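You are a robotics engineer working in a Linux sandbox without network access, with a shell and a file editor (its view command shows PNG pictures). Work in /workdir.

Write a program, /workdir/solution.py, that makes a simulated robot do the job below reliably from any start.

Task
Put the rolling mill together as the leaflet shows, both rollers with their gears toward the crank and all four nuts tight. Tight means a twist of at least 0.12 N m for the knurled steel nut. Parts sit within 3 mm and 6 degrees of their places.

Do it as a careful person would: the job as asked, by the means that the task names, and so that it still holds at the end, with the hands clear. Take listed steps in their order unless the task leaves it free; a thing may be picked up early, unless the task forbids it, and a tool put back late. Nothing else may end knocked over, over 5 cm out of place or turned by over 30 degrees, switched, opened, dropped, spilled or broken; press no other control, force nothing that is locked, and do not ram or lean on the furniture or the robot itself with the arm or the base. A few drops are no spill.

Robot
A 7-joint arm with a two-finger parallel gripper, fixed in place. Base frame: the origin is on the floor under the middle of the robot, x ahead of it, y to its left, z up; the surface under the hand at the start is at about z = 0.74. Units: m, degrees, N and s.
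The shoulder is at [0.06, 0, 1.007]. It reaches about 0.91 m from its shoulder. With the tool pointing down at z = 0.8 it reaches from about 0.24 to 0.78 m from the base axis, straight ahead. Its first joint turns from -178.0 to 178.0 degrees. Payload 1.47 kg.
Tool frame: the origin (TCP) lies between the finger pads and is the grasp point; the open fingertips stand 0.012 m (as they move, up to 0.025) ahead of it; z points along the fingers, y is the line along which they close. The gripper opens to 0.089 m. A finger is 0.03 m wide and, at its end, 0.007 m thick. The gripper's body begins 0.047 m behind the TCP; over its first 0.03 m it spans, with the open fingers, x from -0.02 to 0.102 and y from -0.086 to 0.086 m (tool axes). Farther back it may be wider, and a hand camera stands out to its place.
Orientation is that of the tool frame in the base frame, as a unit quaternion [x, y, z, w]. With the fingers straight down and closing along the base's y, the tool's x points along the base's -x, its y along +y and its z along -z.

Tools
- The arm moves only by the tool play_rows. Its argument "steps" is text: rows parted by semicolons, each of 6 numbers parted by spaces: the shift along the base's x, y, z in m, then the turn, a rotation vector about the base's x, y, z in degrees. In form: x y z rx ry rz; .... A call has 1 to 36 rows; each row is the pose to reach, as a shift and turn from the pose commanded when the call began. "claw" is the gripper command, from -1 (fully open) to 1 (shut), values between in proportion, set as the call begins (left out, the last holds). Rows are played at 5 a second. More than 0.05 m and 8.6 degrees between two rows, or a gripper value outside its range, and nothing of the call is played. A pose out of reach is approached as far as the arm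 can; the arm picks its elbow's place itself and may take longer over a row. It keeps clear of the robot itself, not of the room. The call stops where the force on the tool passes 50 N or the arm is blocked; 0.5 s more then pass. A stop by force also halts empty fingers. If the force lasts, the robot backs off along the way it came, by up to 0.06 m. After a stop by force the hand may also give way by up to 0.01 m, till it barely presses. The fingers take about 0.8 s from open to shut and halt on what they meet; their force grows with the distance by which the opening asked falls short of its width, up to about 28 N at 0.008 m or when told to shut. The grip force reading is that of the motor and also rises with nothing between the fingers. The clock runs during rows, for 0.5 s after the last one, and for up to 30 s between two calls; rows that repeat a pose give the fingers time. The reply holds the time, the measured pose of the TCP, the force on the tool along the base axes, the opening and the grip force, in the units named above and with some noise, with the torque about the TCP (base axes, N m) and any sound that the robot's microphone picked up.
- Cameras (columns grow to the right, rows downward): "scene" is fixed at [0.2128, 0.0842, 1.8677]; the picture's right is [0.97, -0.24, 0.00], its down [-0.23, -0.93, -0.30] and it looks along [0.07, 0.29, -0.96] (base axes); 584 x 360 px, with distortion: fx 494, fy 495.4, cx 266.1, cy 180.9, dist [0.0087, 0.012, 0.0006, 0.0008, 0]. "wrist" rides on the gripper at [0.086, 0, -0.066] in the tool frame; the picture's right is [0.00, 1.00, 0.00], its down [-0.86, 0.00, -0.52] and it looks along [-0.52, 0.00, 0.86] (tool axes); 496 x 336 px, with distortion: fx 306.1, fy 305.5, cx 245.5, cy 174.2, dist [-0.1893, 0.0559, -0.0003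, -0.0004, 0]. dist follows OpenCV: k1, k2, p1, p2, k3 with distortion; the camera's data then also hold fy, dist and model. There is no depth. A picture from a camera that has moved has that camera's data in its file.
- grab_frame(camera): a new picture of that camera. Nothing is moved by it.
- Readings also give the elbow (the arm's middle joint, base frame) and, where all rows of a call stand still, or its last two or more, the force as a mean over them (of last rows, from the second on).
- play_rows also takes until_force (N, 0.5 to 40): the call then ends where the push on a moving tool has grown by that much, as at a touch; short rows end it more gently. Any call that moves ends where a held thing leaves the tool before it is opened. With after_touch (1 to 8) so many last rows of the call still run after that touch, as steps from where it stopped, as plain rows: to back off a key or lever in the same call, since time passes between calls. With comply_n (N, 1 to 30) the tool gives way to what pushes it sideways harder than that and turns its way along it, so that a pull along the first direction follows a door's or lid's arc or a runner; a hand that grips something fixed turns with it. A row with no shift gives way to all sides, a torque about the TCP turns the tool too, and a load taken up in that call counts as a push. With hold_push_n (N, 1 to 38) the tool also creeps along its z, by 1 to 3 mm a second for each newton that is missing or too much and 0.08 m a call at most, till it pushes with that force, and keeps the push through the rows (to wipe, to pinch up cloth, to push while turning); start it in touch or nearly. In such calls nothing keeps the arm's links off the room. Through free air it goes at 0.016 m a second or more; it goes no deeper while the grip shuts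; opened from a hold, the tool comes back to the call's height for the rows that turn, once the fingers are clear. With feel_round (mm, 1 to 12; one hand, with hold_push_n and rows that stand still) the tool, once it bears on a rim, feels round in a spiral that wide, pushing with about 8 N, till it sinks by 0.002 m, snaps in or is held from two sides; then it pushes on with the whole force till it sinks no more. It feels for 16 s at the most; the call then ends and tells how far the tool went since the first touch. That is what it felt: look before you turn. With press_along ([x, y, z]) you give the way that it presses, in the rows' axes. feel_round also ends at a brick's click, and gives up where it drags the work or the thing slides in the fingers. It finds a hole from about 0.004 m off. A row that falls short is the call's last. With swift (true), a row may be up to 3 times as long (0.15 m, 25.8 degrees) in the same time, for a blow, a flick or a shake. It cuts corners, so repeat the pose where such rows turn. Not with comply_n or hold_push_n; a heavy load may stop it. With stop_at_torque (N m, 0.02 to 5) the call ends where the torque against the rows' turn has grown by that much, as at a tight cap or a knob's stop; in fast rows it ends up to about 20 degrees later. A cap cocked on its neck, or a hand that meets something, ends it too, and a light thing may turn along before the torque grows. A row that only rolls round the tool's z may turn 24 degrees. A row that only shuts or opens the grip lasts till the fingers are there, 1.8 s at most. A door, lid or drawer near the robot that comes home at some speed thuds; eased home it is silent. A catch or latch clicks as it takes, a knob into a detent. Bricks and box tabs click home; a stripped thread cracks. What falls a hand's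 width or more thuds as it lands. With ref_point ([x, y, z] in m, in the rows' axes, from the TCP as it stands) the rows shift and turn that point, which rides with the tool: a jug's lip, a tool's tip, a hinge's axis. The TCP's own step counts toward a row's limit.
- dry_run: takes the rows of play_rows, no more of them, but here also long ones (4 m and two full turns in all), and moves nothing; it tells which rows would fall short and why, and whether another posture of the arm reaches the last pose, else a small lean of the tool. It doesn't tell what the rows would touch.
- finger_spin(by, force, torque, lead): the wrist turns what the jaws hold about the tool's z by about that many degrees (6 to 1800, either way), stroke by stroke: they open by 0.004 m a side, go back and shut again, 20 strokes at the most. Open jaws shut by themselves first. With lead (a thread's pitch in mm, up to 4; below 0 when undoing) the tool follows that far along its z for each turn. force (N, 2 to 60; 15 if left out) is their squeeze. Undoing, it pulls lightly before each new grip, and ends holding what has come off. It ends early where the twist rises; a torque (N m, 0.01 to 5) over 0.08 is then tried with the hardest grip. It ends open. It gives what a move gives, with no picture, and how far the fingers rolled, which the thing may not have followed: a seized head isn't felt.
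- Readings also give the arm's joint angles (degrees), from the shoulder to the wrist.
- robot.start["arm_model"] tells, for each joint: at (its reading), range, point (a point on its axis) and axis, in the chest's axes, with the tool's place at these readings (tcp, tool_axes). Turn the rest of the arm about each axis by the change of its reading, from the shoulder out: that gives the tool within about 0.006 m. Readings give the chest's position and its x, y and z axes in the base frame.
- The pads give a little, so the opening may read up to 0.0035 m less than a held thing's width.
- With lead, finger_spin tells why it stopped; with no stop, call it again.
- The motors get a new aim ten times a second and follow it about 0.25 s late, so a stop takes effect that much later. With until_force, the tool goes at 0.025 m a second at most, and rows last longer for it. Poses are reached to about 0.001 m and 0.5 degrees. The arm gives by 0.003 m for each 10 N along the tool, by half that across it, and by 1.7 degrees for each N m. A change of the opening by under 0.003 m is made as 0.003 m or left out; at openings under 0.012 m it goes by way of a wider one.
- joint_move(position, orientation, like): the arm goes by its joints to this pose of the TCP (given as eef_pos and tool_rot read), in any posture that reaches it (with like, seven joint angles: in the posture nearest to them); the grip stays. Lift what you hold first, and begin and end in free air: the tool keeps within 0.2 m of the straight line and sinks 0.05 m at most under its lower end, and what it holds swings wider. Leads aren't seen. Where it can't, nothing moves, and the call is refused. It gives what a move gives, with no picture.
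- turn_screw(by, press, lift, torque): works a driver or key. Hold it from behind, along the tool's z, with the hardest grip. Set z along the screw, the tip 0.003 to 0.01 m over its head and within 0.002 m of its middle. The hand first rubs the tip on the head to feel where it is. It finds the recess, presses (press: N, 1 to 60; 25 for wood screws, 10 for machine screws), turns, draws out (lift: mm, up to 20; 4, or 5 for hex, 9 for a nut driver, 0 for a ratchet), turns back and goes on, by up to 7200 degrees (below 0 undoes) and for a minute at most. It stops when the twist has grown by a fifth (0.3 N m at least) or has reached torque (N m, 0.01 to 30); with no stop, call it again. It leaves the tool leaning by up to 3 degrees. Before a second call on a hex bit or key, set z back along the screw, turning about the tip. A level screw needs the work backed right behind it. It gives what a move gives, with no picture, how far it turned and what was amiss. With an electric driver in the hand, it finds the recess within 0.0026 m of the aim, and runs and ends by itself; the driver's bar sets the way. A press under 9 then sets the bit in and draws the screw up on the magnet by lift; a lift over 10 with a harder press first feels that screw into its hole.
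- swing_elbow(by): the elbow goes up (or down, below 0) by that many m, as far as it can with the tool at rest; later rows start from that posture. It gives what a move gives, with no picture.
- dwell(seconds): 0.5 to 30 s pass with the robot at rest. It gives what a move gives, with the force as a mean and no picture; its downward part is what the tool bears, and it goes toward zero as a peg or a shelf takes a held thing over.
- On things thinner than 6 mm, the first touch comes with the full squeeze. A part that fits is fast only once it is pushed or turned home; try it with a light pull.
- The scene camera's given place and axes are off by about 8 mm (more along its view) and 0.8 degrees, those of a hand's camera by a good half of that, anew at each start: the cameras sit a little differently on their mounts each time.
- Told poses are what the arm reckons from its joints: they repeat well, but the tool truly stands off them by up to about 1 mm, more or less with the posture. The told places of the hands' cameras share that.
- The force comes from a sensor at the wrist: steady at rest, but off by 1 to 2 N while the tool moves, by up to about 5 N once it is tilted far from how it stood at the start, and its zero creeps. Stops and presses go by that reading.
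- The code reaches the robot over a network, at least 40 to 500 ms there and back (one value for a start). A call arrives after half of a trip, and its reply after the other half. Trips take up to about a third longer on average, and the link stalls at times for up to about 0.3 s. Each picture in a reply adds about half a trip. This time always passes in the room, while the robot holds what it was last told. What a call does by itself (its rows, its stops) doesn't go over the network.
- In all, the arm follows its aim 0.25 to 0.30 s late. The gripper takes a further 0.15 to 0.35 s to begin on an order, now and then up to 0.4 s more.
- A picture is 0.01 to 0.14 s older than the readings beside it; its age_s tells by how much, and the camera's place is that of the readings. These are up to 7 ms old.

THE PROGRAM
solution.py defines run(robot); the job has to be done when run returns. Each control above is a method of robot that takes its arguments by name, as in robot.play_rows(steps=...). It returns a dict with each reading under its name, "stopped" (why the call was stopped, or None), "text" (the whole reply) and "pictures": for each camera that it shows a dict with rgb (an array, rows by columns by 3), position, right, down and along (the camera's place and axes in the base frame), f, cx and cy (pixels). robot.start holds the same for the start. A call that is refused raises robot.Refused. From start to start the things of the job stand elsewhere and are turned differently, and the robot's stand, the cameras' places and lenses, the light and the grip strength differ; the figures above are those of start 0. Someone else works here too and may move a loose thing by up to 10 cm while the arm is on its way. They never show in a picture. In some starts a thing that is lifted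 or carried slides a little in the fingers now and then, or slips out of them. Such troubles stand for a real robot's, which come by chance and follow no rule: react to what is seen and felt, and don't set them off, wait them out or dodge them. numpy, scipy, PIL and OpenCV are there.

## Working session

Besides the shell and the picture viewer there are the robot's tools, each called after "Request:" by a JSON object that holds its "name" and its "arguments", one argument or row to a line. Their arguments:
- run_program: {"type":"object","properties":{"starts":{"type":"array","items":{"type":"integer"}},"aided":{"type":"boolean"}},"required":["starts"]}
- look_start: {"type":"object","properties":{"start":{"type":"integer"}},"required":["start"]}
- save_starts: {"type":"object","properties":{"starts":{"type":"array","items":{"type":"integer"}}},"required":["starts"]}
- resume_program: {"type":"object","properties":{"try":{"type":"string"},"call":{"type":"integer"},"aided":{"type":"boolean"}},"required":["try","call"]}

Start 0 reads:
clock: 0.0
eef_pos: [0.0589, 0.4578, 1.1177]
tool_rot: [-0.001, 1.0, 0.0, 0.001]
wrist_force: [0.0, 0.0, 0.0]
ft_torque: [0.0, 0.0, 0.0]
width: 0.0889
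grip_force: 0.1
joint angles: [88.4, -3.2, 1.7, 95.8, 0.0, 87.4, -90.0]
elbow: [0.059, 0.036, 1.3021]
chest position: [-0.0002, -0.0002, 1.0071]
chest axes: [[1.0, 0.0004, 0.0], [-0.0004, 1.0, 0.0], [0.0, 0.0, 1.0]]
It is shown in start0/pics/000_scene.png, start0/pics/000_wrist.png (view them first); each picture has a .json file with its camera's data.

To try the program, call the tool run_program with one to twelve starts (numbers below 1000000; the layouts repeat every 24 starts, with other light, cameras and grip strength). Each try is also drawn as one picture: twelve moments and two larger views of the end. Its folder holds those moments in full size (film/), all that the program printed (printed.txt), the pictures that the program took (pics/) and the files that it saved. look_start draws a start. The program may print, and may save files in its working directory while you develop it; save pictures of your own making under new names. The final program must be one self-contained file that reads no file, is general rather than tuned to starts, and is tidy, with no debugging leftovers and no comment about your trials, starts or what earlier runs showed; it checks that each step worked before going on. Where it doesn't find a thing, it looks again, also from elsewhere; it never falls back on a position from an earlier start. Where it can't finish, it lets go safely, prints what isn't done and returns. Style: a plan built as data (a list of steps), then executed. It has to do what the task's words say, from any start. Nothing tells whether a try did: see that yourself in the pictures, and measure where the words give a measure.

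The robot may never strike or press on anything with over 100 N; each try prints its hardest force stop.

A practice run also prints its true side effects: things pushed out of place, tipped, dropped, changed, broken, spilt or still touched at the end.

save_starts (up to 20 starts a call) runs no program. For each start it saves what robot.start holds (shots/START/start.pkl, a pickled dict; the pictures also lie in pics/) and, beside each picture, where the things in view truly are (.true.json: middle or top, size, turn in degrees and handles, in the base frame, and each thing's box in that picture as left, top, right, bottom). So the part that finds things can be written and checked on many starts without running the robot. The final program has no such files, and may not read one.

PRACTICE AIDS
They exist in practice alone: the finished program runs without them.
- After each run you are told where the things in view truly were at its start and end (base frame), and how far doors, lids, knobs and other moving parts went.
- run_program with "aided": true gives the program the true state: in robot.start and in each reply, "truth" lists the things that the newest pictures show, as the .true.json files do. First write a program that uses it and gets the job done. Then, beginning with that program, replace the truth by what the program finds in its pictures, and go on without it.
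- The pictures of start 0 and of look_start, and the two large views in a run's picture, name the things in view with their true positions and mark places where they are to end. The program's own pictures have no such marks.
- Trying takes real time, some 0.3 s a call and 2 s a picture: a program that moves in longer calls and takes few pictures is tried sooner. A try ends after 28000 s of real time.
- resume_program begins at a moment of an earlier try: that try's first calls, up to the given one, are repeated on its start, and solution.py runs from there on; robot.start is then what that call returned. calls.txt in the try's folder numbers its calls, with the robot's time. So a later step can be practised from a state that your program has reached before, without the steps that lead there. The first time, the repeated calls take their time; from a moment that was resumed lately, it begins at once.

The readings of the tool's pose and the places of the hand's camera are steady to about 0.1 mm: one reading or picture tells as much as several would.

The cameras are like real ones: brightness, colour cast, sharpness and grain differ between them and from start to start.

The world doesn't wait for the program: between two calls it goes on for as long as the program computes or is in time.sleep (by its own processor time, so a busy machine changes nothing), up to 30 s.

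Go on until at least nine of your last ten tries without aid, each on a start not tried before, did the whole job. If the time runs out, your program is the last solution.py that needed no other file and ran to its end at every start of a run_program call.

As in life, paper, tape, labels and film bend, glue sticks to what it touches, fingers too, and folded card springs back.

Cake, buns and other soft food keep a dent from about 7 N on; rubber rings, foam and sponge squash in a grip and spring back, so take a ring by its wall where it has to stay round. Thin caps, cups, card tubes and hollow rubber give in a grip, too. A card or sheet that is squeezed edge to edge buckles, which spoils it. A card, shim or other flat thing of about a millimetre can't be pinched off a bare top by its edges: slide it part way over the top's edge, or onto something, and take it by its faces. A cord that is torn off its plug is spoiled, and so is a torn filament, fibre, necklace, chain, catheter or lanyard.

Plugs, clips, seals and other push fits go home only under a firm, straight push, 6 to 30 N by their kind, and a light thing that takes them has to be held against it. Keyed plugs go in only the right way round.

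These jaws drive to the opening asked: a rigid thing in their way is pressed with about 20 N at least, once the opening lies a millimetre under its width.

```bash
cd /workdir; ls -laR . | head -50; cat start0/pics/*.json; nproc; free -g
```

```text
.:
total 16
drwxr-xr-x  4 agent agent 4096 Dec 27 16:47 .
drwxr-xr-x 22 root  root  4096 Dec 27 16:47 ..
drwxr-xr-x  2 agent agent 4096 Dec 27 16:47 pics
drwxr-xr-x  3 agent agent 4096 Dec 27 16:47 start0

./pics:
total 8
drwxr-xr-x 2 agent agent 4096 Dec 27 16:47 .
drwxr-xr-x 4 agent agent 4096 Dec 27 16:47 ..

./start0:
total 12
drwxr-xr-x 3 agent agent 4096 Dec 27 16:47 .
drwxr-xr-x 4 agent agent 4096 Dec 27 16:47 ..
drwxr-xr-x 2 agent agent 4096 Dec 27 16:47 pics

./start0/pics:
total 556
drwxr-xr-x 2 agent agent   4096 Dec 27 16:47 .
drwxr-xr-x 3 agent agent   4096 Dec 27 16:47 ..
-rw-r--r-- 1 agent agent    274 Jan  1  1970 000_scene.json
-rw-r--r-- 1 agent agent 280908 Jan  1  1970 000_scene.png
-rw-r--r-- 1 agent agent    273 Jan  1  1970 000_wrist.json
-rw-r--r-- 1 agent agent 267474 Jan  1  1970 000_wrist.png
{"position": [0.2128, 0.0842, 1.8677], "right": [0.9709, -0.2395, 0.0], "down": [-0.2288, -0.9274, -0.2961], "along": [0.0709, 0.2874, -0.9552], "f": 494.0, "cx": 266.1, "cy": 180.9, "fy": 495.4, "dist": [0.0087, 0.012, 0.0006, 0.0008, 0], "model": "radial", "age_s": 0.037}{"position": [-0.0272, 0.4569, 1.1836], "right": [-0.0019, 1.0, -0.0009], "down": [0.856, 0.0021, 0.517], "along": [0.517, 0.0002, -0.856], "f": 306.1, "cx": 245.5, "cy": 174.2, "fy": 305.5, "dist": [-0.1893, 0.0559, -0.0003, -0.0004, 0], "model": "radial", "age_s": 0.037}2
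               total        used        free      shared  buff/cache   available
Mem:               3           0           3           0           0           3
Swap:              0           0           0
```

View /workdir/start0/pics/000_scene.png

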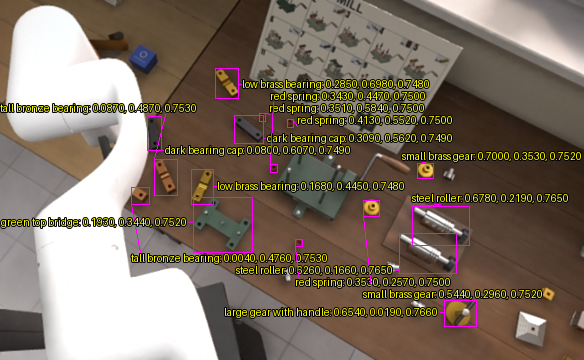

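View /workdir/start0/pics/000_wrist.png

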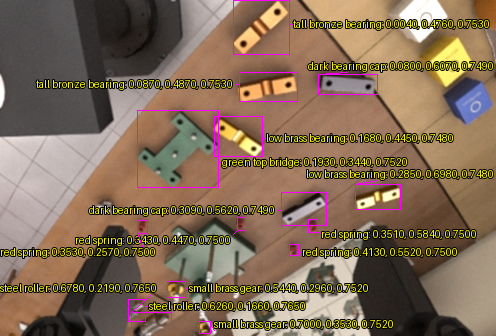

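Request:
{"name": "save_starts", "arguments": {
  "starts": [0,1,2,3,4,5,6,7,8,9,10,11]
}}

```text
shots/0: start.pkl, pics/000_scene.true.json, pics/000_wrist.true.json
shots/1: start.pkl, pics/000_scene.true.json, pics/000_wrist.true.json
shots/2: start.pkl, pics/000_scene.true.json, pics/000_wrist.true.json
shots/3: start.pkl, pics/000_scene.true.json, pics/000_wrist.true.json
shots/4: start.pkl, pics/000_scene.true.json, pics/000_wrist.true.json
shots/5: start.pkl, pics/000_scene.true.json, pics/000_wrist.true.json
shots/6: start.pkl, pics/000_scene.true.json, pics/000_wrist.true.json
shots/7: start.pkl, pics/000_scene.true.json, pics/000_wrist.true.json
shots/8: start.pkl, pics/000_scene.true.json, pics/000_wrist.true.json
shots/9: start.pkl, pics/000_scene.true.json, pics/000_wrist.true.json
shots/10: start.pkl, pics/000_scene.true.json, pics/000_wrist.true.json
shots/11: start.pkl, pics/000_scene.true.json, pics/000_wrist.true.json
```

Request:
{"name": "look_start", "arguments": {
  "start": 1
}}

```text
clock: 0.0
eef_pos: [0.225, 0.3694, 1.1028]
tool_rot: [0.0, 1.0, 0.0, 0.0]
wrist_force: [0.0, 0.0, 0.0]
ft_torque: [0.0, 0.0, 0.0]
width: 0.0888
grip_force: 0.1
joint angles: [65.4, -13.9, 0.4, 109.2, 0.1, 84.8, -114.2]
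elbow: [0.0519, -0.017, 1.3039]
chest position: [-0.0002, -0.0001, 1.0072]
chest axes: [[1.0, 0.0004, 0.0], [-0.0004, 1.0, 0.0], [0.0, 0.0, 1.0]]
pictures: runs/002_start1/pics/000_scene.png, runs/002_start1/pics/000_wrist.png
```

```bash
cd /workdir; ls -R shots/0 runs; python3 -c "
import json
for c in ['scene','wrist']:
    d=json.load(open(f'shots/0/pics/000_{c}.true.json'))
    if isinstance(d,list):
        for x in d: print(x)
    else: print(json.dumps(d,indent=0))
import pickle
s=pickle.load(open('shots/0/start.pkl','rb'))
for k,v in s.items():
    if k!='pictures': print(k,v)
for k,v in s['pictures'].items():
    print(k,{a:(b if a!='rgb' else b.shape) for a,b in v.items()})
"; python3 -V; pip list 2>/dev/null
```

```text
runs:
002_start1

runs/002_start1:
pics

runs/002_start1/pics:
000_scene.json
000_scene.png
000_wrist.json
000_wrist.png

shots/0:
pics
start.pkl

shots/0/pics:
000_scene.json
000_scene.png
000_scene.true.json
000_wrist.json
000_wrist.png
000_wrist.true.json
{
"time_s": 0.0,
"things": [
{
"name": "tall bronze bearing",
"centre": [
0.004,
0.476,
0.753
],
"size": [
0.02,
0.08,
0.026
],
"yaw": 43.0,
"tilt": 0,
"foot_top_z": [
0.74,
0.766
],
"box": [
131,
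187,
149,
204
]
},
{
"name": "low brass bearing",
"centre": [
0.285,
0.698,
0.748
],
"size": [
0.02,
0.08,
0.016
],
"yaw": -160.0,
"tilt": 0,
"foot_top_z": [
0.74,
0.756
],
"box": [
215,
68,
238,
98
]
},
{
"name": "dark bearing cap",
"centre": [
0.08,
0.607,
0.749
],
"size": [
0.02,
0.08,
0.018
],
"yaw": -3.0,
"tilt": 0,
"foot_top_z": [
0.74,
0.758
],
"box": [
147,
116,
161,
150
]
},
{
"name": "tall bronze bearing",
"centre": [
0.087,
0.487,
0.753
],
"size": [
0.02,
0.08,
0.026
],
"yaw": 13.0,
"tilt": 0,
"foot_top_z": [
0.74,
0.766
],
"box": [
154,
159,
177,
195
]
},
{
"name": "low brass bearing",
"centre": [
0.168,
0.445,
0.748
],
"size": [
0.02,
0.08,
0.016
],
"yaw": -36.0,
"tilt": 0,
"foot_top_z": [
0.74,
0.756
],
"box": [
191,
169,
213,
204
]
},
{
"name": "dark bearing cap",
"centre": [
0.309,
0.562,
0.749
],
"size": [
0.02,
0.08,
0.018
],
"yaw": -144.0,
"tilt": 0,
"foot_top_z": [
0.74,
0.758
],
"box": [
234,
115,
263,
143
]
},
{
"name": "steel roller",
"centre": [
0.626,
0.166,
0.765
],
"size": [
0.035,
0.035,
0.13
],
"yaw": 43.0,
"tilt": 90,
"foot_top_z": [
0.748,
0.783
],
"box": [
399,
233,
456,
273
]
},
{
"name": "steel roller",
"centre": [
0.678,
0.219,
0.765
],
"size": [
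0.035,
0.035,
0.13
],
"yaw": 43.0,
"tilt": 90,
"foot_top_z": [
0.748,
0.783
],
"box": [
412,
206,
469,
245
]
},
{
"name": "red spring",
"centre": [
0.413,
0.552,
0.75
],
"size": [
0.015,
0.015,
0.02
],
"yaw": 142.0,
"tilt": 0,
"foot_top_z": [
0.74,
0.76
],
"box": [
287,
119,
293,
127
]
},
{
"name": "red spring",
"centre": [
0.351,
0.584,
0.75
],
"size": [
0.015,
0.015,
0.02
],
"yaw": -27.0,
"tilt": 0,
"foot_top_z": [
0.74,
0.76
],
"box": [
259,
113,
265,
121
]
},
{
"name": "red spring",
"centre": [
0.343,
0.447,
0.75
],
"size": [
0.015,
0.015,
0.02
],
"yaw": 171.0,
"tilt": 0,
"foot_top_z": [
0.74,
0.76
],
"box": [
270,
164,
277,
172
]
},
{
"name": "red spring",
"centre": [
0.353,
0.257,
0.75
],
"size": [
0.015,
0.015,
0.02
],
"yaw": 60.0,
"tilt": 0,
"foot_top_z": [
0.74,
0.76
],
"box": [
295,
239,
302,
246
]
},
{
"name": "green top bridge",
"centre": [
0.193,
0.344,
0.752
],
"size": [
0.112,
0.08,
0.024
],
"yaw": 133.0,
"tilt": 0,
"foot_top_z": [
0.74,
0.764
],
"box": [
193,
197,
252,
252
]
},
{
"name": "small brass gear",
"centre": [
0.7,
0.353,
0.752
],
"size": [
0.034,
0.034,
0.024
],
"yaw": -141.0,
"tilt": 0,
"foot_top_z": [
0.74,
0.764
],
"box": [
417,
163,
433,
178
]
},
{
"name": "small brass gear",
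"centre": [
0.544,
0.296,
0.752
],
"size": [
0.034,
0.034,
0.024
],
"yaw": 156.0,
"tilt": 0,
"foot_top_z": [
0.74,
0.764
],
"box": [
363,
200,
379,
216
]
},
{
"name": "large gear with handle",
"centre": [
0.654,
0.019,
0.766
],
"size": [
0.068,
0.052,
0.052
],
"yaw": -149.0,
"tilt": 0,
"foot_top_z": [
0.74,
0.792
],
"box": [
444,
300,
476,
326
]
}
]
}
{
"time_s": 0.0,
"things": [
{
"name": "tall bronze bearing",
"centre": [
0.004,
0.476,
0.753
],
"size": [
0.02,
0.08,
0.026
],
"yaw": 43.0,
"tilt": 0,
"foot_top_z": [
0.74,
0.766
],
"box": [
233,
0,
289,
54
]
},
{
"name": "low brass bearing",
"centre": [
0.285,
0.698,
0.748
],
"size": [
0.02,
0.08,
0.016
],
"yaw": -160.0,
"tilt": 0,
"foot_top_z": [
0.74,
0.756
],
"box": [
355,
184,
400,
209
]
},
{
"name": "dark bearing cap",
"centre": [
0.08,
0.607,
0.749
],
"size": [
0.02,
0.08,
0.018
],
"yaw": -3.0,
"tilt": 0,
"foot_top_z": [
0.74,
0.758
],
"box": [
318,
74,
377,
94
]
},
{
"name": "tall bronze bearing",
"centre": [
0.087,
0.487,
0.753
],
"size": [
0.02,
0.08,
0.026
],
"yaw": 13.0,
"tilt": 0,
"foot_top_z": [
0.74,
0.766
],
"box": [
239,
72,
297,
101
]
},
{
"name": "low brass bearing",
"centre": [
0.168,
0.445,
0.748
],
"size": [
0.02,
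0.08,
0.016
],
"yaw": -36.0,
"tilt": 0,
"foot_top_z": [
0.74,
0.756
],
"box": [
214,
116,
262,
156
]
},
{
"name": "dark bearing cap",
"centre": [
0.309,
0.562,
0.749
],
"size": [
0.02,
0.08,
0.018
],
"yaw": -144.0,
"tilt": 0,
"foot_top_z": [
0.74,
0.758
],
"box": [
281,
192,
326,
225
]
},
{
"name": "steel roller",
"centre": [
0.626,
0.166,
0.765
],
"size": [
0.035,
0.035,
0.13
],
"yaw": 43.0,
"tilt": 90,
"foot_top_z": [
0.748,
0.783
],
"box": [
128,
299,
145,
321
]
},
{
"name": "steel roller",
"centre": [
0.678,
0.219,
0.765
],
"size": [
0.035,
0.035,
0.13
],
"yaw": 43.0,
"tilt": 90,
"foot_top_z": [
0.748,
0.783
],
"box": [
131,
312,
171,
343
]
},
{
"name": "red spring",
"centre": [
0.413,
0.552,
0.75
],
"size": [
0.015,
0.015,
0.02
],
"yaw": 142.0,
"tilt": 0,
"foot_top_z": [
0.74,
0.76
],
"box": [
289,
244,
298,
255
]
},
{
"name": "red spring",
"centre": [
0.351,
0.584,
0.75
],
"size": [
0.015,
0.015,
0.02
],
"yaw": -27.0,
"tilt": 0,
"foot_top_z": [
0.74,
0.76
],
"box": [
308,
219,
317,
232
]
},
{
"name": "red spring",
"centre": [
0.343,
0.447,
0.75
],
"size": [
0.015,
0.015,
0.02
],
"yaw": 171.0,
"tilt": 0,
"foot_top_z": [
0.74,
0.76
],
"box": [
237,
217,
245,
230
]
},
{
"name": "red spring",
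"centre": [
0.353,
0.257,
0.75
],
"size": [
0.015,
0.015,
0.02
],
"yaw": 60.0,
"tilt": 0,
"foot_top_z": [
0.74,
0.76
],
"box": [
137,
220,
147,
233
]
},
{
"name": "green top bridge",
"centre": [
0.193,
0.344,
0.752
],
"size": [
0.112,
0.08,
0.024
],
"yaw": 133.0,
"tilt": 0,
"foot_top_z": [
0.74,
0.764
],
"box": [
137,
110,
218,
187
]
},
{
"name": "small brass gear",
"centre": [
0.7,
0.353,
0.752
],
"size": [
0.034,
0.034,
0.024
],
"yaw": -141.0,
"tilt": 0,
"foot_top_z": [
0.74,
0.764
],
"box": [
199,
321,
210,
333
]
},
{
"name": "small brass gear",
"centre": [
0.544,
0.296,
0.752
],
"size": [
0.034,
0.034,
0.024
],
"yaw": 156.0,
"tilt": 0,
"foot_top_z": [
0.74,
0.764
],
"box": [
167,
281,
185,
297
]
},
{
"name": "large gear with handle",
"centre": [
0.654,
0.019,
0.766
],
"size": [
0.068,
0.052,
0.052
],
"yaw": -149.0,
"tilt": 0,
"foot_top_z": [
0.74,
0.792
]
}
]
}
stopped None
text clock: 0.0
eef_pos: [0.0589, 0.4578, 1.1177]
tool_rot: [-0.001, 1.0, 0.0, 0.001]
wrist_force: [0.0, 0.0, 0.0]
ft_torque: [0.0, 0.0, 0.0]
width: 0.0889
grip_force: 0.1
joint angles: [88.4, -3.2, 1.7, 95.8, 0.0, 87.4, -90.0]
elbow: [0.059, 0.036, 1.3021]
chest position: [-0.0002, -0.0002, 1.0071]
chest axes: [[1.0, 0.0004, 0.0], [-0.0004, 1.0, 0.0], [0.0, 0.0, 1.0]]
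clock 0.0
eef_pos [0.0589, 0.4578, 1.1177]
tool_rot [-0.001, 1.0, 0.0, 0.001]
wrist_force [0.0, 0.0, 0.0]
ft_torque [0.0, 0.0, 0.0]
width 0.0889
grip_force 0.1
joint angles [88.4, -3.2, 1.7, 95.8, 0.0, 87.4, -90.0]
elbow [0.059, 0.036, 1.3021]
chest position [-0.0002, -0.0002, 1.0071]
chest axes [[1.0, 0.0004, 0.0], [-0.0004, 1.0, 0.0], [0.0, 0.0, 1.0]]
arm_model {'at': [88.41, -3.22, 1.68, 95.81, 0.02, 87.39, -90.03], 'range': [[-175.0, 175.0], [-116.0, 118.0], [-175.0, 175.0], [-3.0, 181.0], [-175.0, 175.0], [-95.0, 178.0], [-175.0, 175.0]], 'point': [[0.06, 0.0, 0.0], [0.06, 0.0, 0.0], [0.0595, -0.0165, 0.2925], [0.0595, 0.036, 0.2955], [0.0589, 0.3816, 0.3574], [0.0589, 0.3816, 0.3574], [0.0589, 0.4576, 0.2604]], 'axis': [[0.0, 0.0, 1.0], [-0.9996, 0.0278, 0.0], [-0.0016, -0.0562, 0.9984], [-1.0, -0.0014, -0.0016], [-0.0013, 0.999, -0.0452], [-1.0, -0.0014, -0.0012], [0.0012, 0.0004, -1.0]], 'slides': [False, False, False, False, False, False, False], 'tcp': [0.0591, 0.4577, 0.1106], 'tool_axes': [[-1.0, -0.0018, -0.0012], [-0.0018, 1.0, 0.0003], [0.0012, 0.0004, -1.0]]}
scene {'position': array([0.2128, 0.0842, 1.8677]), 'right': array([ 0.9709, -0.2395,  0.    ]), 'down': array([-0.2288, -0.9274, -0.2961]), 'along': array([ 0.0709,  0.2874, -0.9552]), 'f': 494.0, 'cx': 266.1, 'cy': 180.9, 'fy': 495.4, 'dist': array([0.0087, 0.012 , 0.0006, 0.0008, 0.    ]), 'model': 'radial', 'age_s': 0.037, 'rgb': (360, 584, 3)}
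wrist {'position': array([-0.0272,  0.4569,  1.1836]), 'right': array([-1.9e-03,  1.0e+00, -9.0e-04]), 'down': array([0.856 , 0.0021, 0.517 ]), 'along': array([ 5.17e-01,  2.00e-04, -8.56e-01]), 'f': 306.1, 'cx': 245.5, 'cy': 174.2, 'fy': 305.5, 'dist': array([-0.1893,  0.0559, -0.0003, -0.0004,  0.    ]), 'model': 'radial', 'age_s': 0.037, 'rgb': (336, 496, 3)}
Python 3.13.15
```

View /workdir/runs/002_start1/pics/000_scene.png

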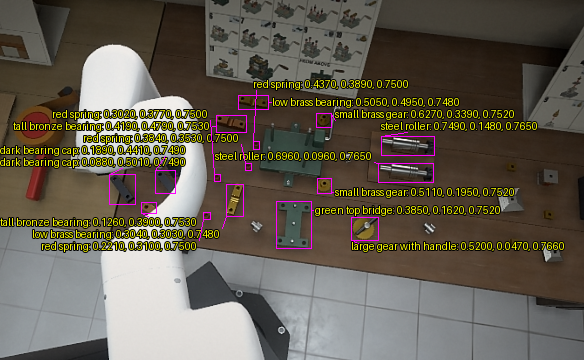

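View /workdir/v/s0.png

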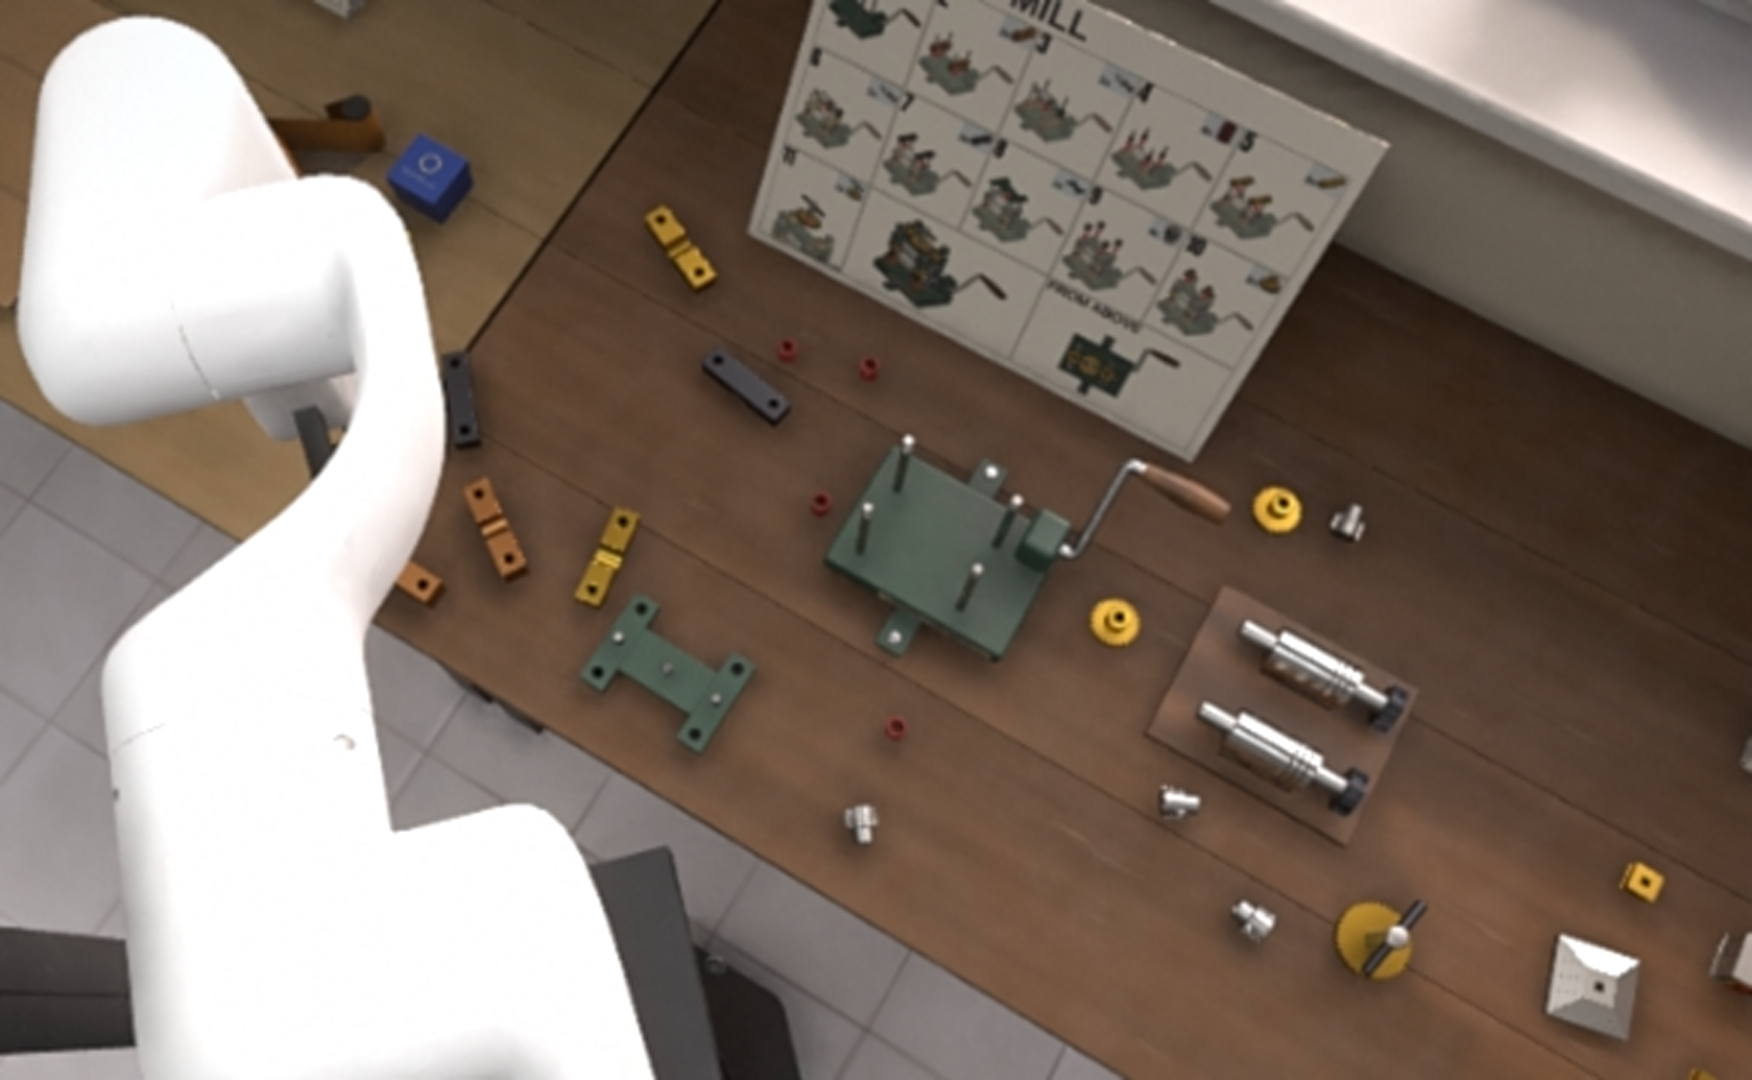

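View /workdir/v/all.png

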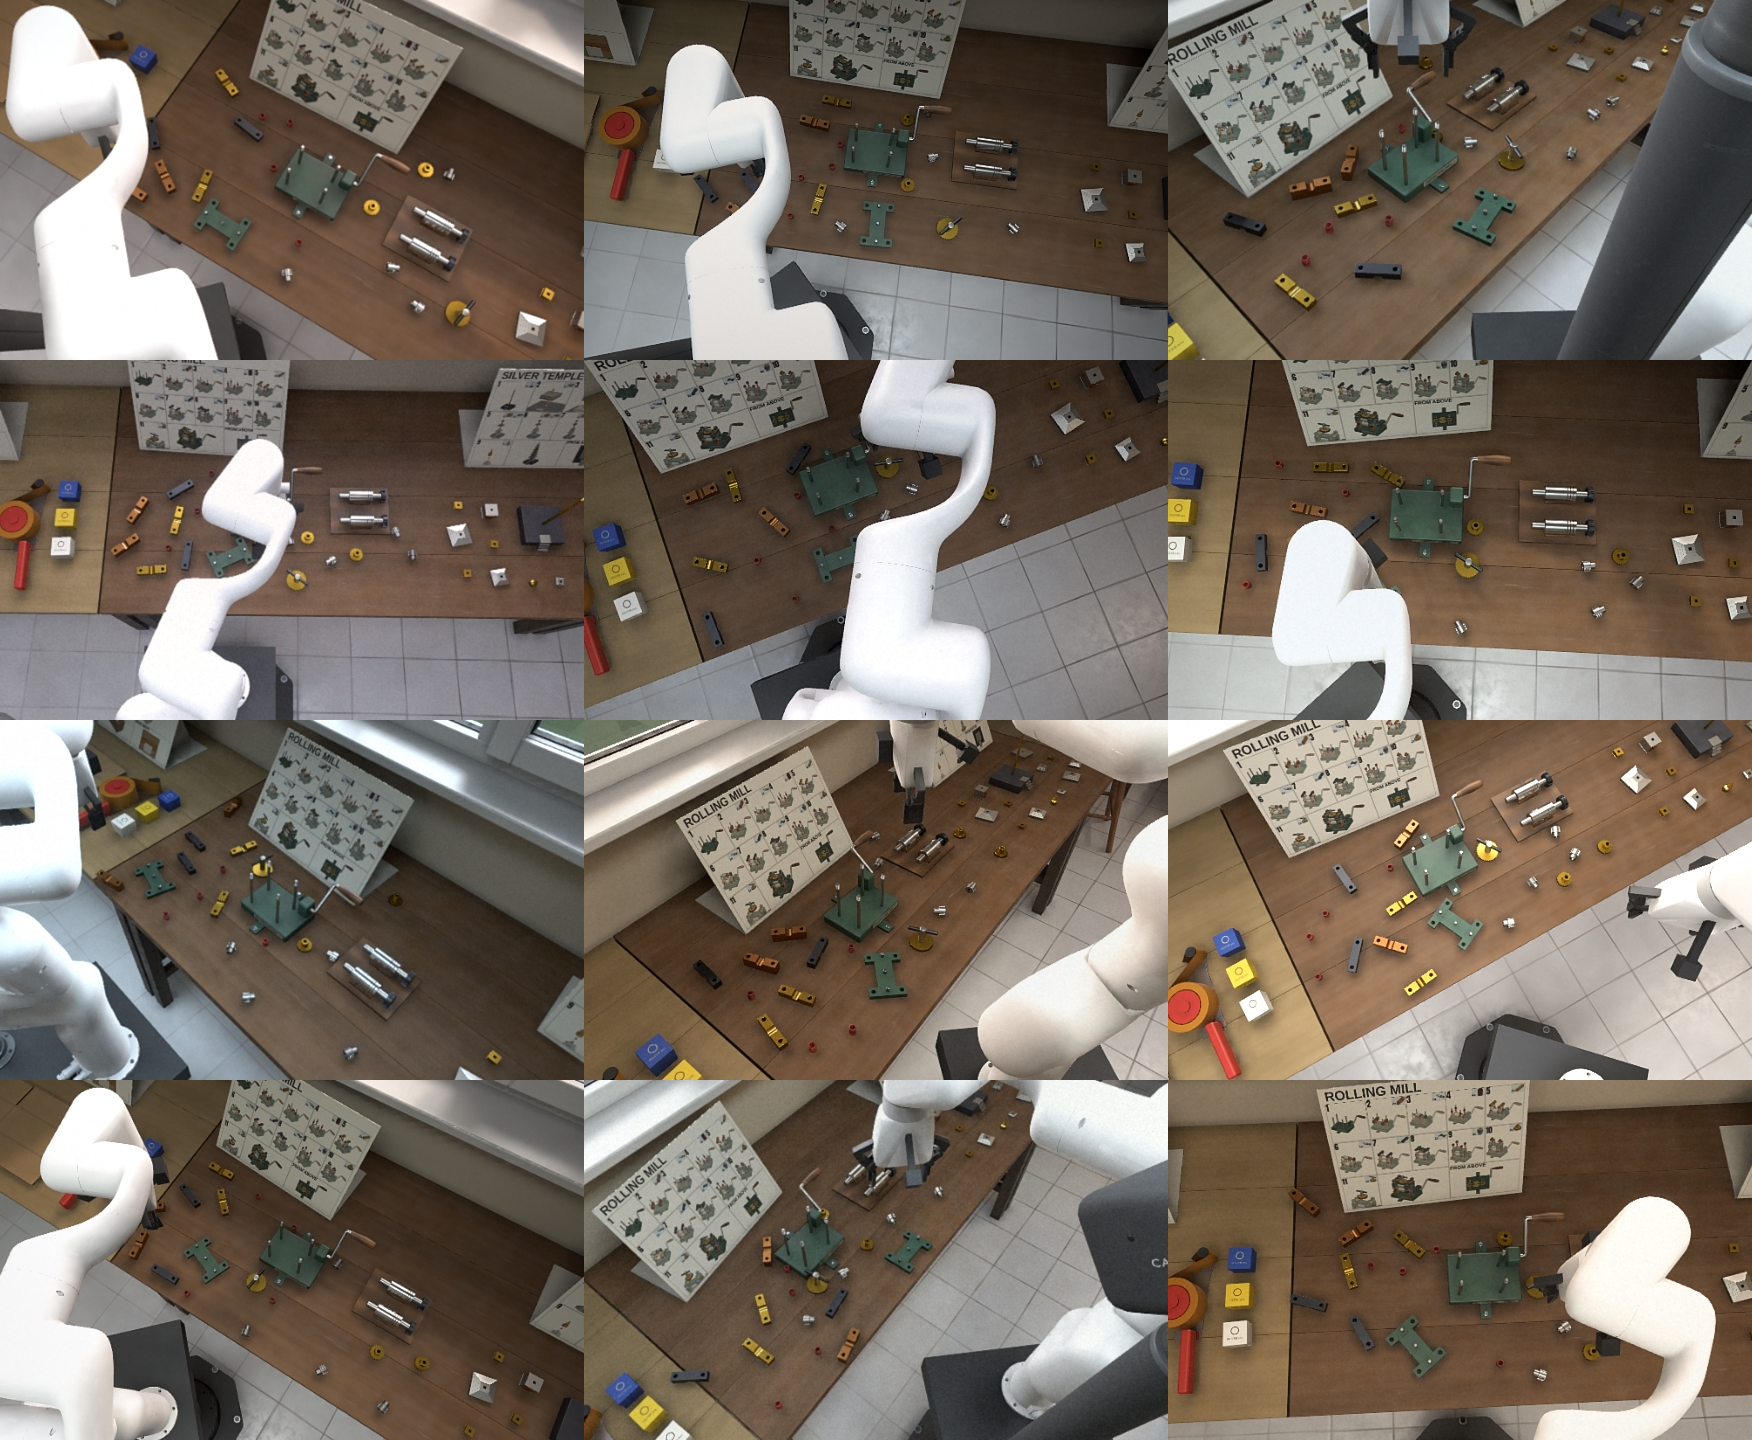

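View /workdir/v/allw.png

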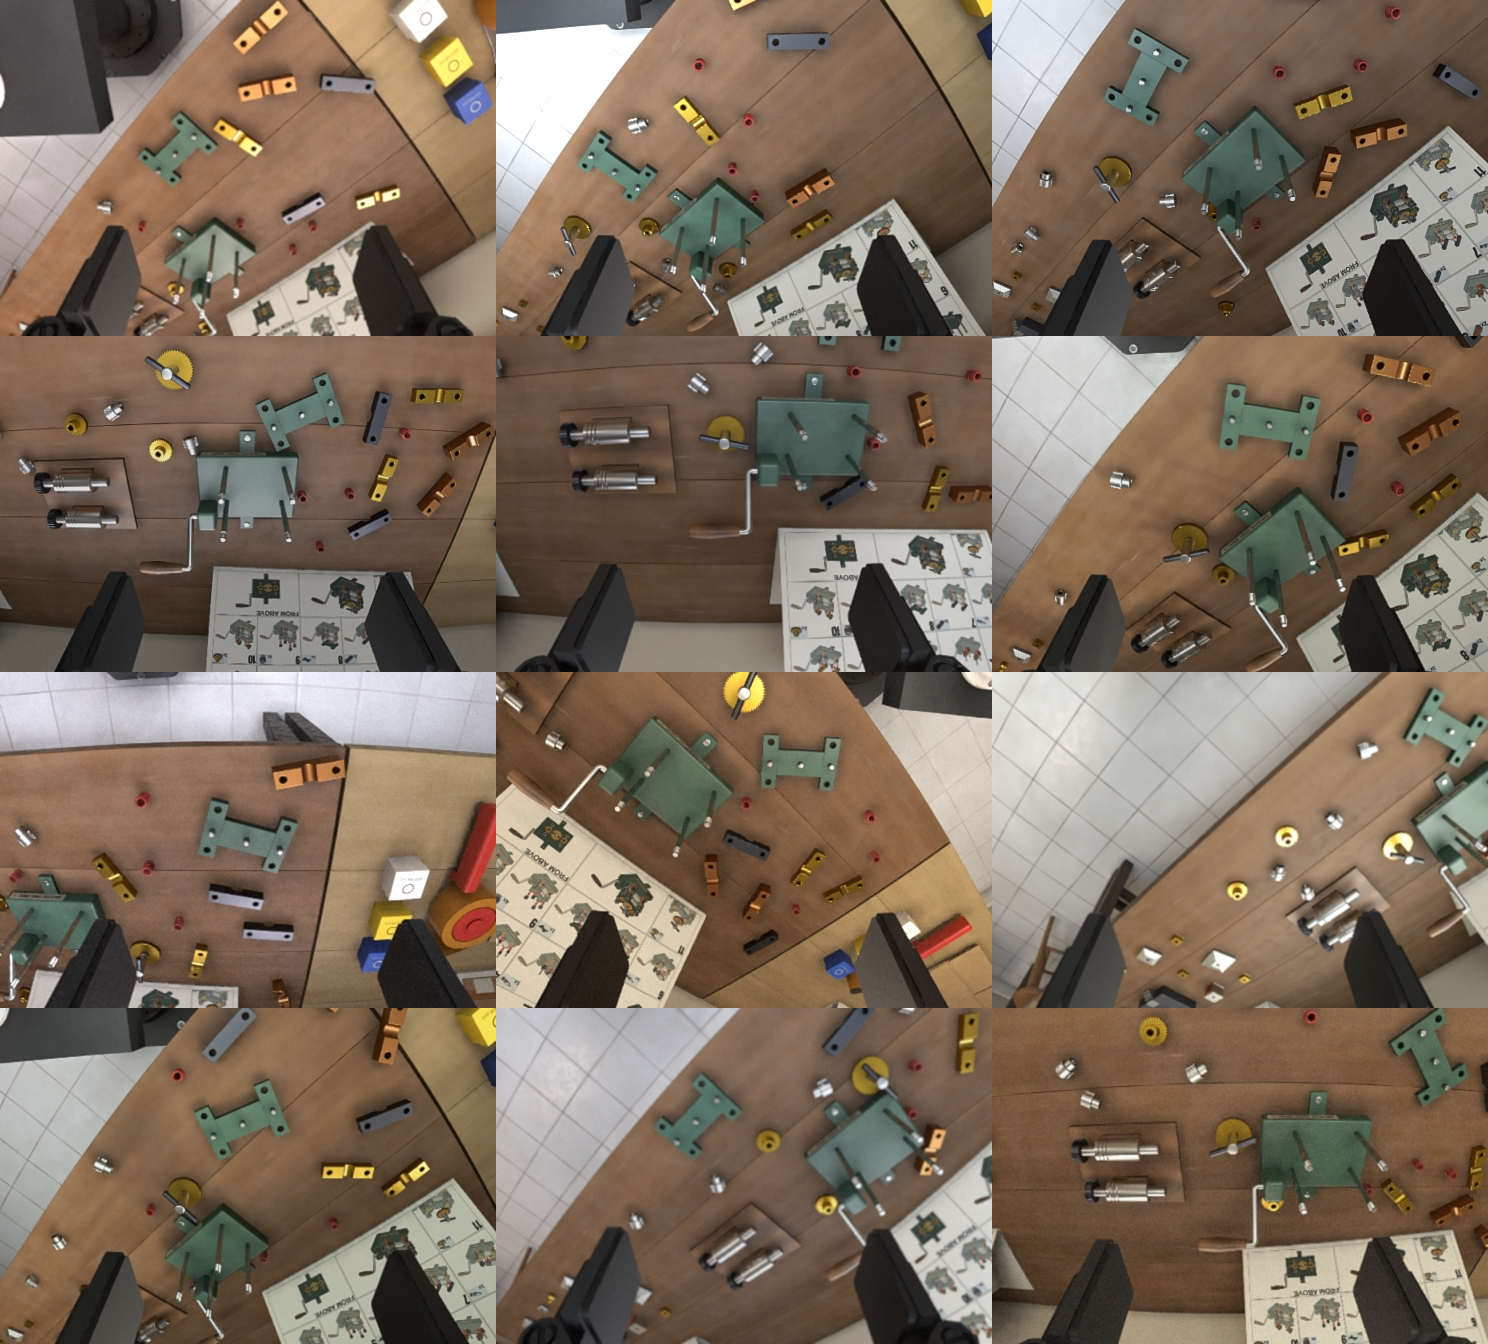

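```bash
cd /workdir; cat > tools.py <<'E'
import numpy as np, cv2, json, pickle
def K(p): return np.array([[p['f'],0,p['cx']],[0,p.get('fy',p['f']),p['cy']],[0,0,1.]])
def Rc(p): return np.array([p['right'],p['down'],p['along']],float).T
def ray(p,uv):
    uv=np.array(uv,float).reshape(-1,1,2)
    n=cv2.undistortPointsIter(uv,K(p),np.array(p['dist'],float),None,None,(3,50,1e-9)).reshape(-1,2)
    return np.c_[n,np.ones(len(n))]@Rc(p).T
def onz(p,uv,z):
    d=ray(p,uv);o=np.array(p['position']);return o+d*((z-o[2])/d[:,2])[:,None]
def proj(p,X):
    X=(np.array(X,float).reshape(-1,3)-np.array(p['position']))@Rc(p)
    return cv2.projectPoints(X,np.zeros(3),np.zeros(3),K(p),np.array(p['dist'],float))[0].reshape(-1,2)
def load(path):
    p=json.load(open(path.replace('.png','.json')));p['rgb']=cv2.imread(path)[:,:,::-1].copy();return p
E
python3 -c "
from tools import *
p=load('shots/0/pics/000_scene.png')
print(onz(p,[[250,78],[397,153]],0.74))
print(onz(p,np.array([[862,553],[963,608],[900,490],[1000,547]])/3,0.76))
print(onz(p,np.array([[862,823],[1180,803],[1252,920],[1348,523]])/3,0.75))
for z in [.9,.95,1.0]:print(onz(p,np.array([[1388,147]])/3,z))
import json
for s in range(12):
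    d={}
    for c in ['scene','wrist']:
        for t in json.load(open(f'shots/{s}/pics/000_{c}.true.json'))['things']: d[(t['name'],tuple(t['centre']))]=t
    st=pickle.load(open(f'shots/{s}/start.pkl','rb'))
    print(s,st['eef_pos'],st['tool_rot'],st['joint angles'],st['chest position'],len(d),sorted(set(k[0] for k in d if 'bearing' not in k[0])))
    print('   ',[ (t['centre'],t['yaw'],t['tilt']) for k,t in d.items() if 'roller' in k[0]], set(t['tilt'] for t in d.values()))
"
```

```text
[[0.32226658 0.69978622 0.74      ]
 [0.62219889 0.41611132 0.74      ]]
[[0.34129301 0.39742361 0.76      ]
 [0.4058091  0.33597797 0.76      ]
 [0.38355352 0.44047929 0.76      ]
 [0.44720547 0.3763435  0.76      ]]
[[0.28958677 0.19734292 0.75      ]
 [0.52414471 0.15491662 0.75      ]
 [0.54844893 0.06197481 0.75      ]
 [0.72185124 0.33225127 0.75      ]]
[[0.78322767 0.56857194 0.9       ]]
[[0.7537543  0.54354497 0.95      ]]
[[0.72428092 0.518518   1.        ]]
0 [0.0589, 0.4578, 1.1177] [-0.001, 1.0, 0.0, 0.001] [88.4, -3.2, 1.7, 95.8, 0.0, 87.4, -90.0] [-0.0002, -0.0002, 1.0071] 16 ['green top bridge', 'large gear with handle', 'red spring', 'small brass gear', 'steel roller']
    [([0.626, 0.166, 0.765], 43.0, 90), ([0.678, 0.219, 0.765], 43.0, 90)] {0, 90}
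1 [0.225, 0.3694, 1.1028] [0.0, 1.0, 0.0, 0.0] [65.4, -13.9, 0.4, 109.2, 0.1, 84.8, -114.2] [-0.0002, -0.0001, 1.0072] 16 ['green top bridge', 'large gear with handle', 'red spring', 'small brass gear', 'steel roller']
    [([0.696, 0.096, 0.765], 43.0, 90), ([0.749, 0.148, 0.765], 43.0, 90)] {0, 90}
2 [0.3471, 0.3066, 1.1] [-0.001, 1.0, 0.001, 0.001] [44.5, -11.1, 2.1, 106.9, 0.4, 84.1, -133.6] [0.0002, 0.0001, 1.0069] 16 ['green top bridge', 'large gear with handle', 'red spring', 'small brass gear', 'steel roller']
    [([0.696, 0.096, 0.765], 43.0, 90), ([0.749, 0.148, 0.765], 43.0, 90)] {0, 90}
3 [0.3831, -0.0808, 1.1355] [0.0, 1.0, 0.001, -0.001] [-35.3, -27.4, 15.0, 114.1, 6.9, 92.7, 158.4] [-0.0002, -0.0, 1.007] 16 ['green top bridge', 'large gear with handle', 'red spring', 'small brass gear', 'steel roller']
    [([0.51, -0.375, 0.765], -2.0, 90), ([0.584, -0.375, 0.765], -2.0, 90)] {0, 90}
4 [0.4785, -0.2333, 1.1092] [0.0, 1.0, 0.0, -0.001] [-25.7, 0.8, -3.5, 92.6, 0.0, 86.6, 150.9] [-0.0001, 0.0001, 1.0069] 16 ['green top bridge', 'large gear with handle', 'red spring', 'small brass gear', 'steel roller']
    [([0.51, -0.425, 0.765], -2.0, 90), ([0.584, -0.425, 0.765], -2.0, 90)] {0, 90}
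5 [0.2715, 0.2783, 1.0499] [-0.001, 1.0, 0.0, 0.0] [52.1, -25.4, 0.5, 127.7, 0.2, 77.6, -127.5] [-0.0, 0.0, 1.0069] 16 ['green top bridge', 'large gear with handle', 'red spring', 'small brass gear', 'steel roller']
    [([0.661, 0.131, 0.765], 43.0, 90), ([0.713, 0.183, 0.765], 43.0, 90)] {0, 90}
6 [0.3014, 0.3325, 1.0367] [0.0, 1.0, -0.001, -0.001] [53.3, -13.1, 0.6, 119.2, 0.1, 74.0, -126.1] [0.0, 0.0, 1.0069] 16 ['green top bridge', 'large gear with handle', 'red spring', 'small brass gear', 'steel roller']
    [([0.56, -0.275, 0.765], -2.0, 90), ([0.634, -0.275, 0.765], -2.0, 90)] {0, 90}
7 [0.2109, -0.3575, 1.1282] [0.001, 1.0, 0.0, 0.0] [-67.2, -16.3, 0.0, 107.2, 0.0, 89.0, 112.9] [-0.0001, -0.0001, 1.0071] 16 ['green top bridge', 'large gear with handle', 'red spring', 'small brass gear', 'steel roller']
    [([0.06, -0.661, 0.765], -47.0, 90), ([0.113, -0.713, 0.765], -47.0, 90)] {0, 90}
8 [0.3869, 0.0577, 1.1174] [-0.002, 1.0, -0.002, 0.0] [78.8, -44.5, -41.9, 116.0, -28.4, 99.1, -138.7] [-0.0001, 0.0001, 1.0071] 16 ['green top bridge', 'large gear with handle', 'red spring', 'small brass gear', 'steel roller']
    [([0.696, 0.237, 0.765], 43.0, 90), ([0.749, 0.289, 0.765], 43.0, 90)] {0, 90}
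9 [0.2032, 0.372, 1.0946] [-0.001, 1.0, 0.0, 0.001] [68.5, -15.3, 0.4, 111.8, 0.0, 83.5, -111.2] [-0.0001, 0.0, 1.007] 16 ['green top bridge', 'large gear with handle', 'red spring', 'small brass gear', 'steel roller']
    [([0.696, 0.096, 0.765], 43.0, 90), ([0.749, 0.148, 0.765], 43.0, 90)] {0, 90}
10 [0.3888, 0.2649, 1.1067] [-0.001, 1.0, 0.0, 0.001] [39.3, -10.5, -0.4, 105.3, -0.2, 85.2, -141.1] [0.0001, -0.0, 1.0069] 16 ['green top bridge', 'large gear with handle', 'red spring', 'small brass gear', 'steel roller']
    [([0.696, 0.237, 0.765], 43.0, 90), ([0.749, 0.289, 0.765], 43.0, 90)] {0, 90}
11 [0.4073, -0.1423, 1.0965] [0.001, 1.0, 0.0, 0.0] [-36.4, -20.2, 11.3, 115.4, 3.9, 84.4, 154.0] [-0.0001, 0.0001, 1.0071] 16 ['green top bridge', 'large gear with handle', 'red spring', 'small brass gear', 'steel roller']
    [([0.51, -0.325, 0.765], -2.0, 90), ([0.584, -0.325, 0.765], -2.0, 90)] {0, 90}
```

```bash
cd /workdir; cat > lib0.py <<'E'
import numpy as np, cv2
from scipy.spatial.transform import Rotation as Rot
CAM=np.array([0.086,0,-0.066]); CAL=np.array([-0.517,0,0.856])
def down(yaw):
    "tool down; the camera looks toward heading yaw"
    return Rot.from_euler('z',yaw,degrees=True)*Rot.from_quat([0,1,0,0])
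class Arm:
    def __init__(s,robot):
        s.r=robot; s.last=robot.start; s.p=np.array(s.last['eef_pos']); s.R=Rot.from_quat(s.last['tool_rot'])
    def go(s,p,R=None,step=0.04,ang=8,hold=1,**kw):
        R=s.R if R is None else R
        p=np.array(p,float)
        while True:
            d=p-s.p; rv=(R*s.R.inv()).as_rotvec(degrees=True)
            n=int(max(1,np.ceil(np.linalg.norm(d)/step),np.ceil(np.linalg.norm(rv)/ang)))
            m=min(n,33)
            rows=[np.r_[d,rv]*(i+1)/n for i in range(m)]
            rows+= [rows[-1]]*hold
            s.last=s.r.play_rows(steps=';'.join(' '.join('%.5f'%x for x in r) for r in rows),**kw)
            s.p=s.p+rows[-1][:3]; s.R=Rot.from_rotvec(rows[-1][3:],degrees=True)*s.R
            if s.last['stopped']:
                print('STOP',s.last['stopped'],s.last['text']); s.sync(); return s.last
            if m==n: return s.last
    def sync(s):
        s.p=np.array(s.last['eef_pos']); s.R=Rot.from_quat(s.last['tool_rot'])
    def jm(s,p,R,**kw):
        s.last=s.r.joint_move(position=[float(x) for x in p],orientation=[float(x) for x in R.as_quat()],**kw); s.p=np.array(p,float); s.R=R
    def lookpose(s,target,dist,yaw,pitch):
        "pitch: camera axis from straight down toward heading"
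        R=Rot.from_euler('z',yaw,degrees=True)*Rot.from_euler('y',-(pitch-31.13),degrees=True)*Rot.from_quat([0,1,0,0])
        c=np.array(target)-R.apply(CAL)*dist
        return c-R.apply(CAM),R
E
cat lib0.py > solution.py; cat >> solution.py <<'E'
def run(robot):
    a=Arm(robot)
    u=np.array([1,1,0])/2**.5; v=np.array([1,-1,0])/2**.5
    b=np.array([0.472,0.558,0.74]); up=u*0.18+np.array([0,0,0.21])
    p,R=a.lookpose(b+up*0.5,0.36,45,50)
    r=a.go(p,R); print(r['text'],r.keys(),r['pictures'].keys())
    r=robot.grab_frame(camera='wrist'); print(r['text'],r.keys())
    robot.grab_frame(camera='scene')
    for h in [0.82,0.55,0.3]:
        for w in [-0.15,-0.05,0.05,0.15]:
            p,R=a.lookpose(b+up*h+v*w,0.15,45,45)
            print(p)
            r=a.go(p,R)
            robot.grab_frame(camera='wrist')
    a.go(a.p+[0,0,0.1])
E
```

```text
(no output)
```

Request:
{"name": "run_program", "arguments": {
  "starts": [0]
}}

```text
start 0: the program ran to its end; ended at 34 s after 28 calls; force stops 0; side effects: none; picture: runs/003_start0/film.png
truly, at the start (base frame, m): tall bronze bearing middle [0.004, 0.476, 0.753], turned 43.0 degrees; low brass bearing middle [0.285, 0.698, 0.748], turned -160.0 degrees; dark bearing cap middle [0.08, 0.607, 0.749], turned -3.0 degrees; tall bronze bearing middle [0.087, 0.487, 0.753], turned 13.0 degrees; low brass bearing middle [0.168, 0.445, 0.748], turned -36.0 degrees; dark bearing cap middle [0.309, 0.562, 0.749], turned -144.0 degrees; steel roller middle [0.626, 0.166, 0.765], turned 43.0 degrees; steel roller middle [0.678, 0.219, 0.765], turned 43.0 degrees; red spring middle [0.413, 0.552, 0.75], turned 142.0 degrees; red spring middle [0.351, 0.584, 0.75], turned -27.0 degrees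; red spring middle [0.343, 0.447, 0.75], turned 171.0 degrees; red spring middle [0.353, 0.257, 0.75], turned 60.0 degrees; green top bridge middle [0.193, 0.344, 0.752], turned 133.0 degrees; small brass gear middle [0.7, 0.353, 0.752], turned -141.0 degrees; small brass gear middle [0.544, 0.296, 0.752], turned 156.0 degrees; large gear with handle middle [0.654, 0.019, 0.766], turned -149.0 degrees
truly, at the end (base frame, m): tall bronze bearing middle [0.004, 0.476, 0.753], turned 43.0 degrees; low brass bearing middle [0.285, 0.698, 0.748], turned -160.0 degrees; dark bearing cap middle [0.08, 0.607, 0.749], turned -3.0 degrees; tall bronze bearing middle [0.087, 0.487, 0.753], turned 13.0 degrees; low brass bearing middle [0.168, 0.445, 0.748], turned -36.0 degrees; dark bearing cap middle [0.309, 0.562, 0.749], turned -144.0 degrees; steel roller middle [0.626, 0.166, 0.765], turned 43.0 degrees; steel roller middle [0.678, 0.219, 0.765], turned 43.0 degrees; red spring middle [0.413, 0.552, 0.75], turned 142.0 degrees; red spring middle [0.351, 0.584, 0.75], turned -27.0 degrees; red spring middle [0.343, 0.447, 0.75], turned 171.0 degrees; red spring middle [0.353, 0.257, 0.75], turned 60.0 degrees; green top bridge middle [0.193, 0.344, 0.752], turned 133.0 degrees; small brass gear middle [0.7, 0.353, 0.752], turned -141.0 degrees; small brass gear middle [0.544, 0.296, 0.752], turned 156.0 degrees; large gear with handle middle [0.654, 0.019, 0.766], turned -149.0 degrees
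clock: 2.9
eef_pos: [0.4137, 0.4991, 1.0415]
tool_rot: [-0.376, 0.912, 0.064, 0.151]
wrist_force: [-0.1, -0.2, -0.5]
ft_torque: [0.05, -0.03, 0.01]
width: 0.0889
grip_force: 0.1
joint angles: [64.6, 11.9, -9.9, 96.3, -1.4, 53.4, -168.9]
elbow: [0.1159, 0.097, 1.283]
joints allow a turn about the tool's z of: [360.0, 0.0]
chest position: [-0.0002, -0.0002, 1.0071]
chest axes: [[1.0, -0.0001, 0.0], [0.0001, 1.0, 0.0], [0.0, 0.0, 1.0]] dict_keys(['stopped', 'text', 'clock', 'eef_pos', 'tool_rot', 'wrist_force', 'ft_torque', 'width', 'grip_force', 'joint angles', 'elbow', "joints allow a turn about the tool's z of", 'chest position', 'chest axes', 'pictures']) dict_keys([])
taken dict_keys(['stopped', 'text', 'taken', 'pictures'])
[0.46552651 0.76365855 0.97480618]
[0.53623719 0.69294787 0.97480618]
[0.60694787 0.62223719 0.97480618]
[0.67765855 0.55152651 0.97480618]
[0.43116112 0.72929316 0.91810618]
[0.5018718  0.65858248 0.91810618]
[0.57258248 0.5878718  0.91810618]
[0.64329316 0.51716112 0.91810618]
[0.39934132 0.69747335 0.86560618]
[0.47005199 0.62676267 0.86560618]
[0.54076267 0.55605199 0.86560618]
[0.61147335 0.48534132 0.86560618]
```

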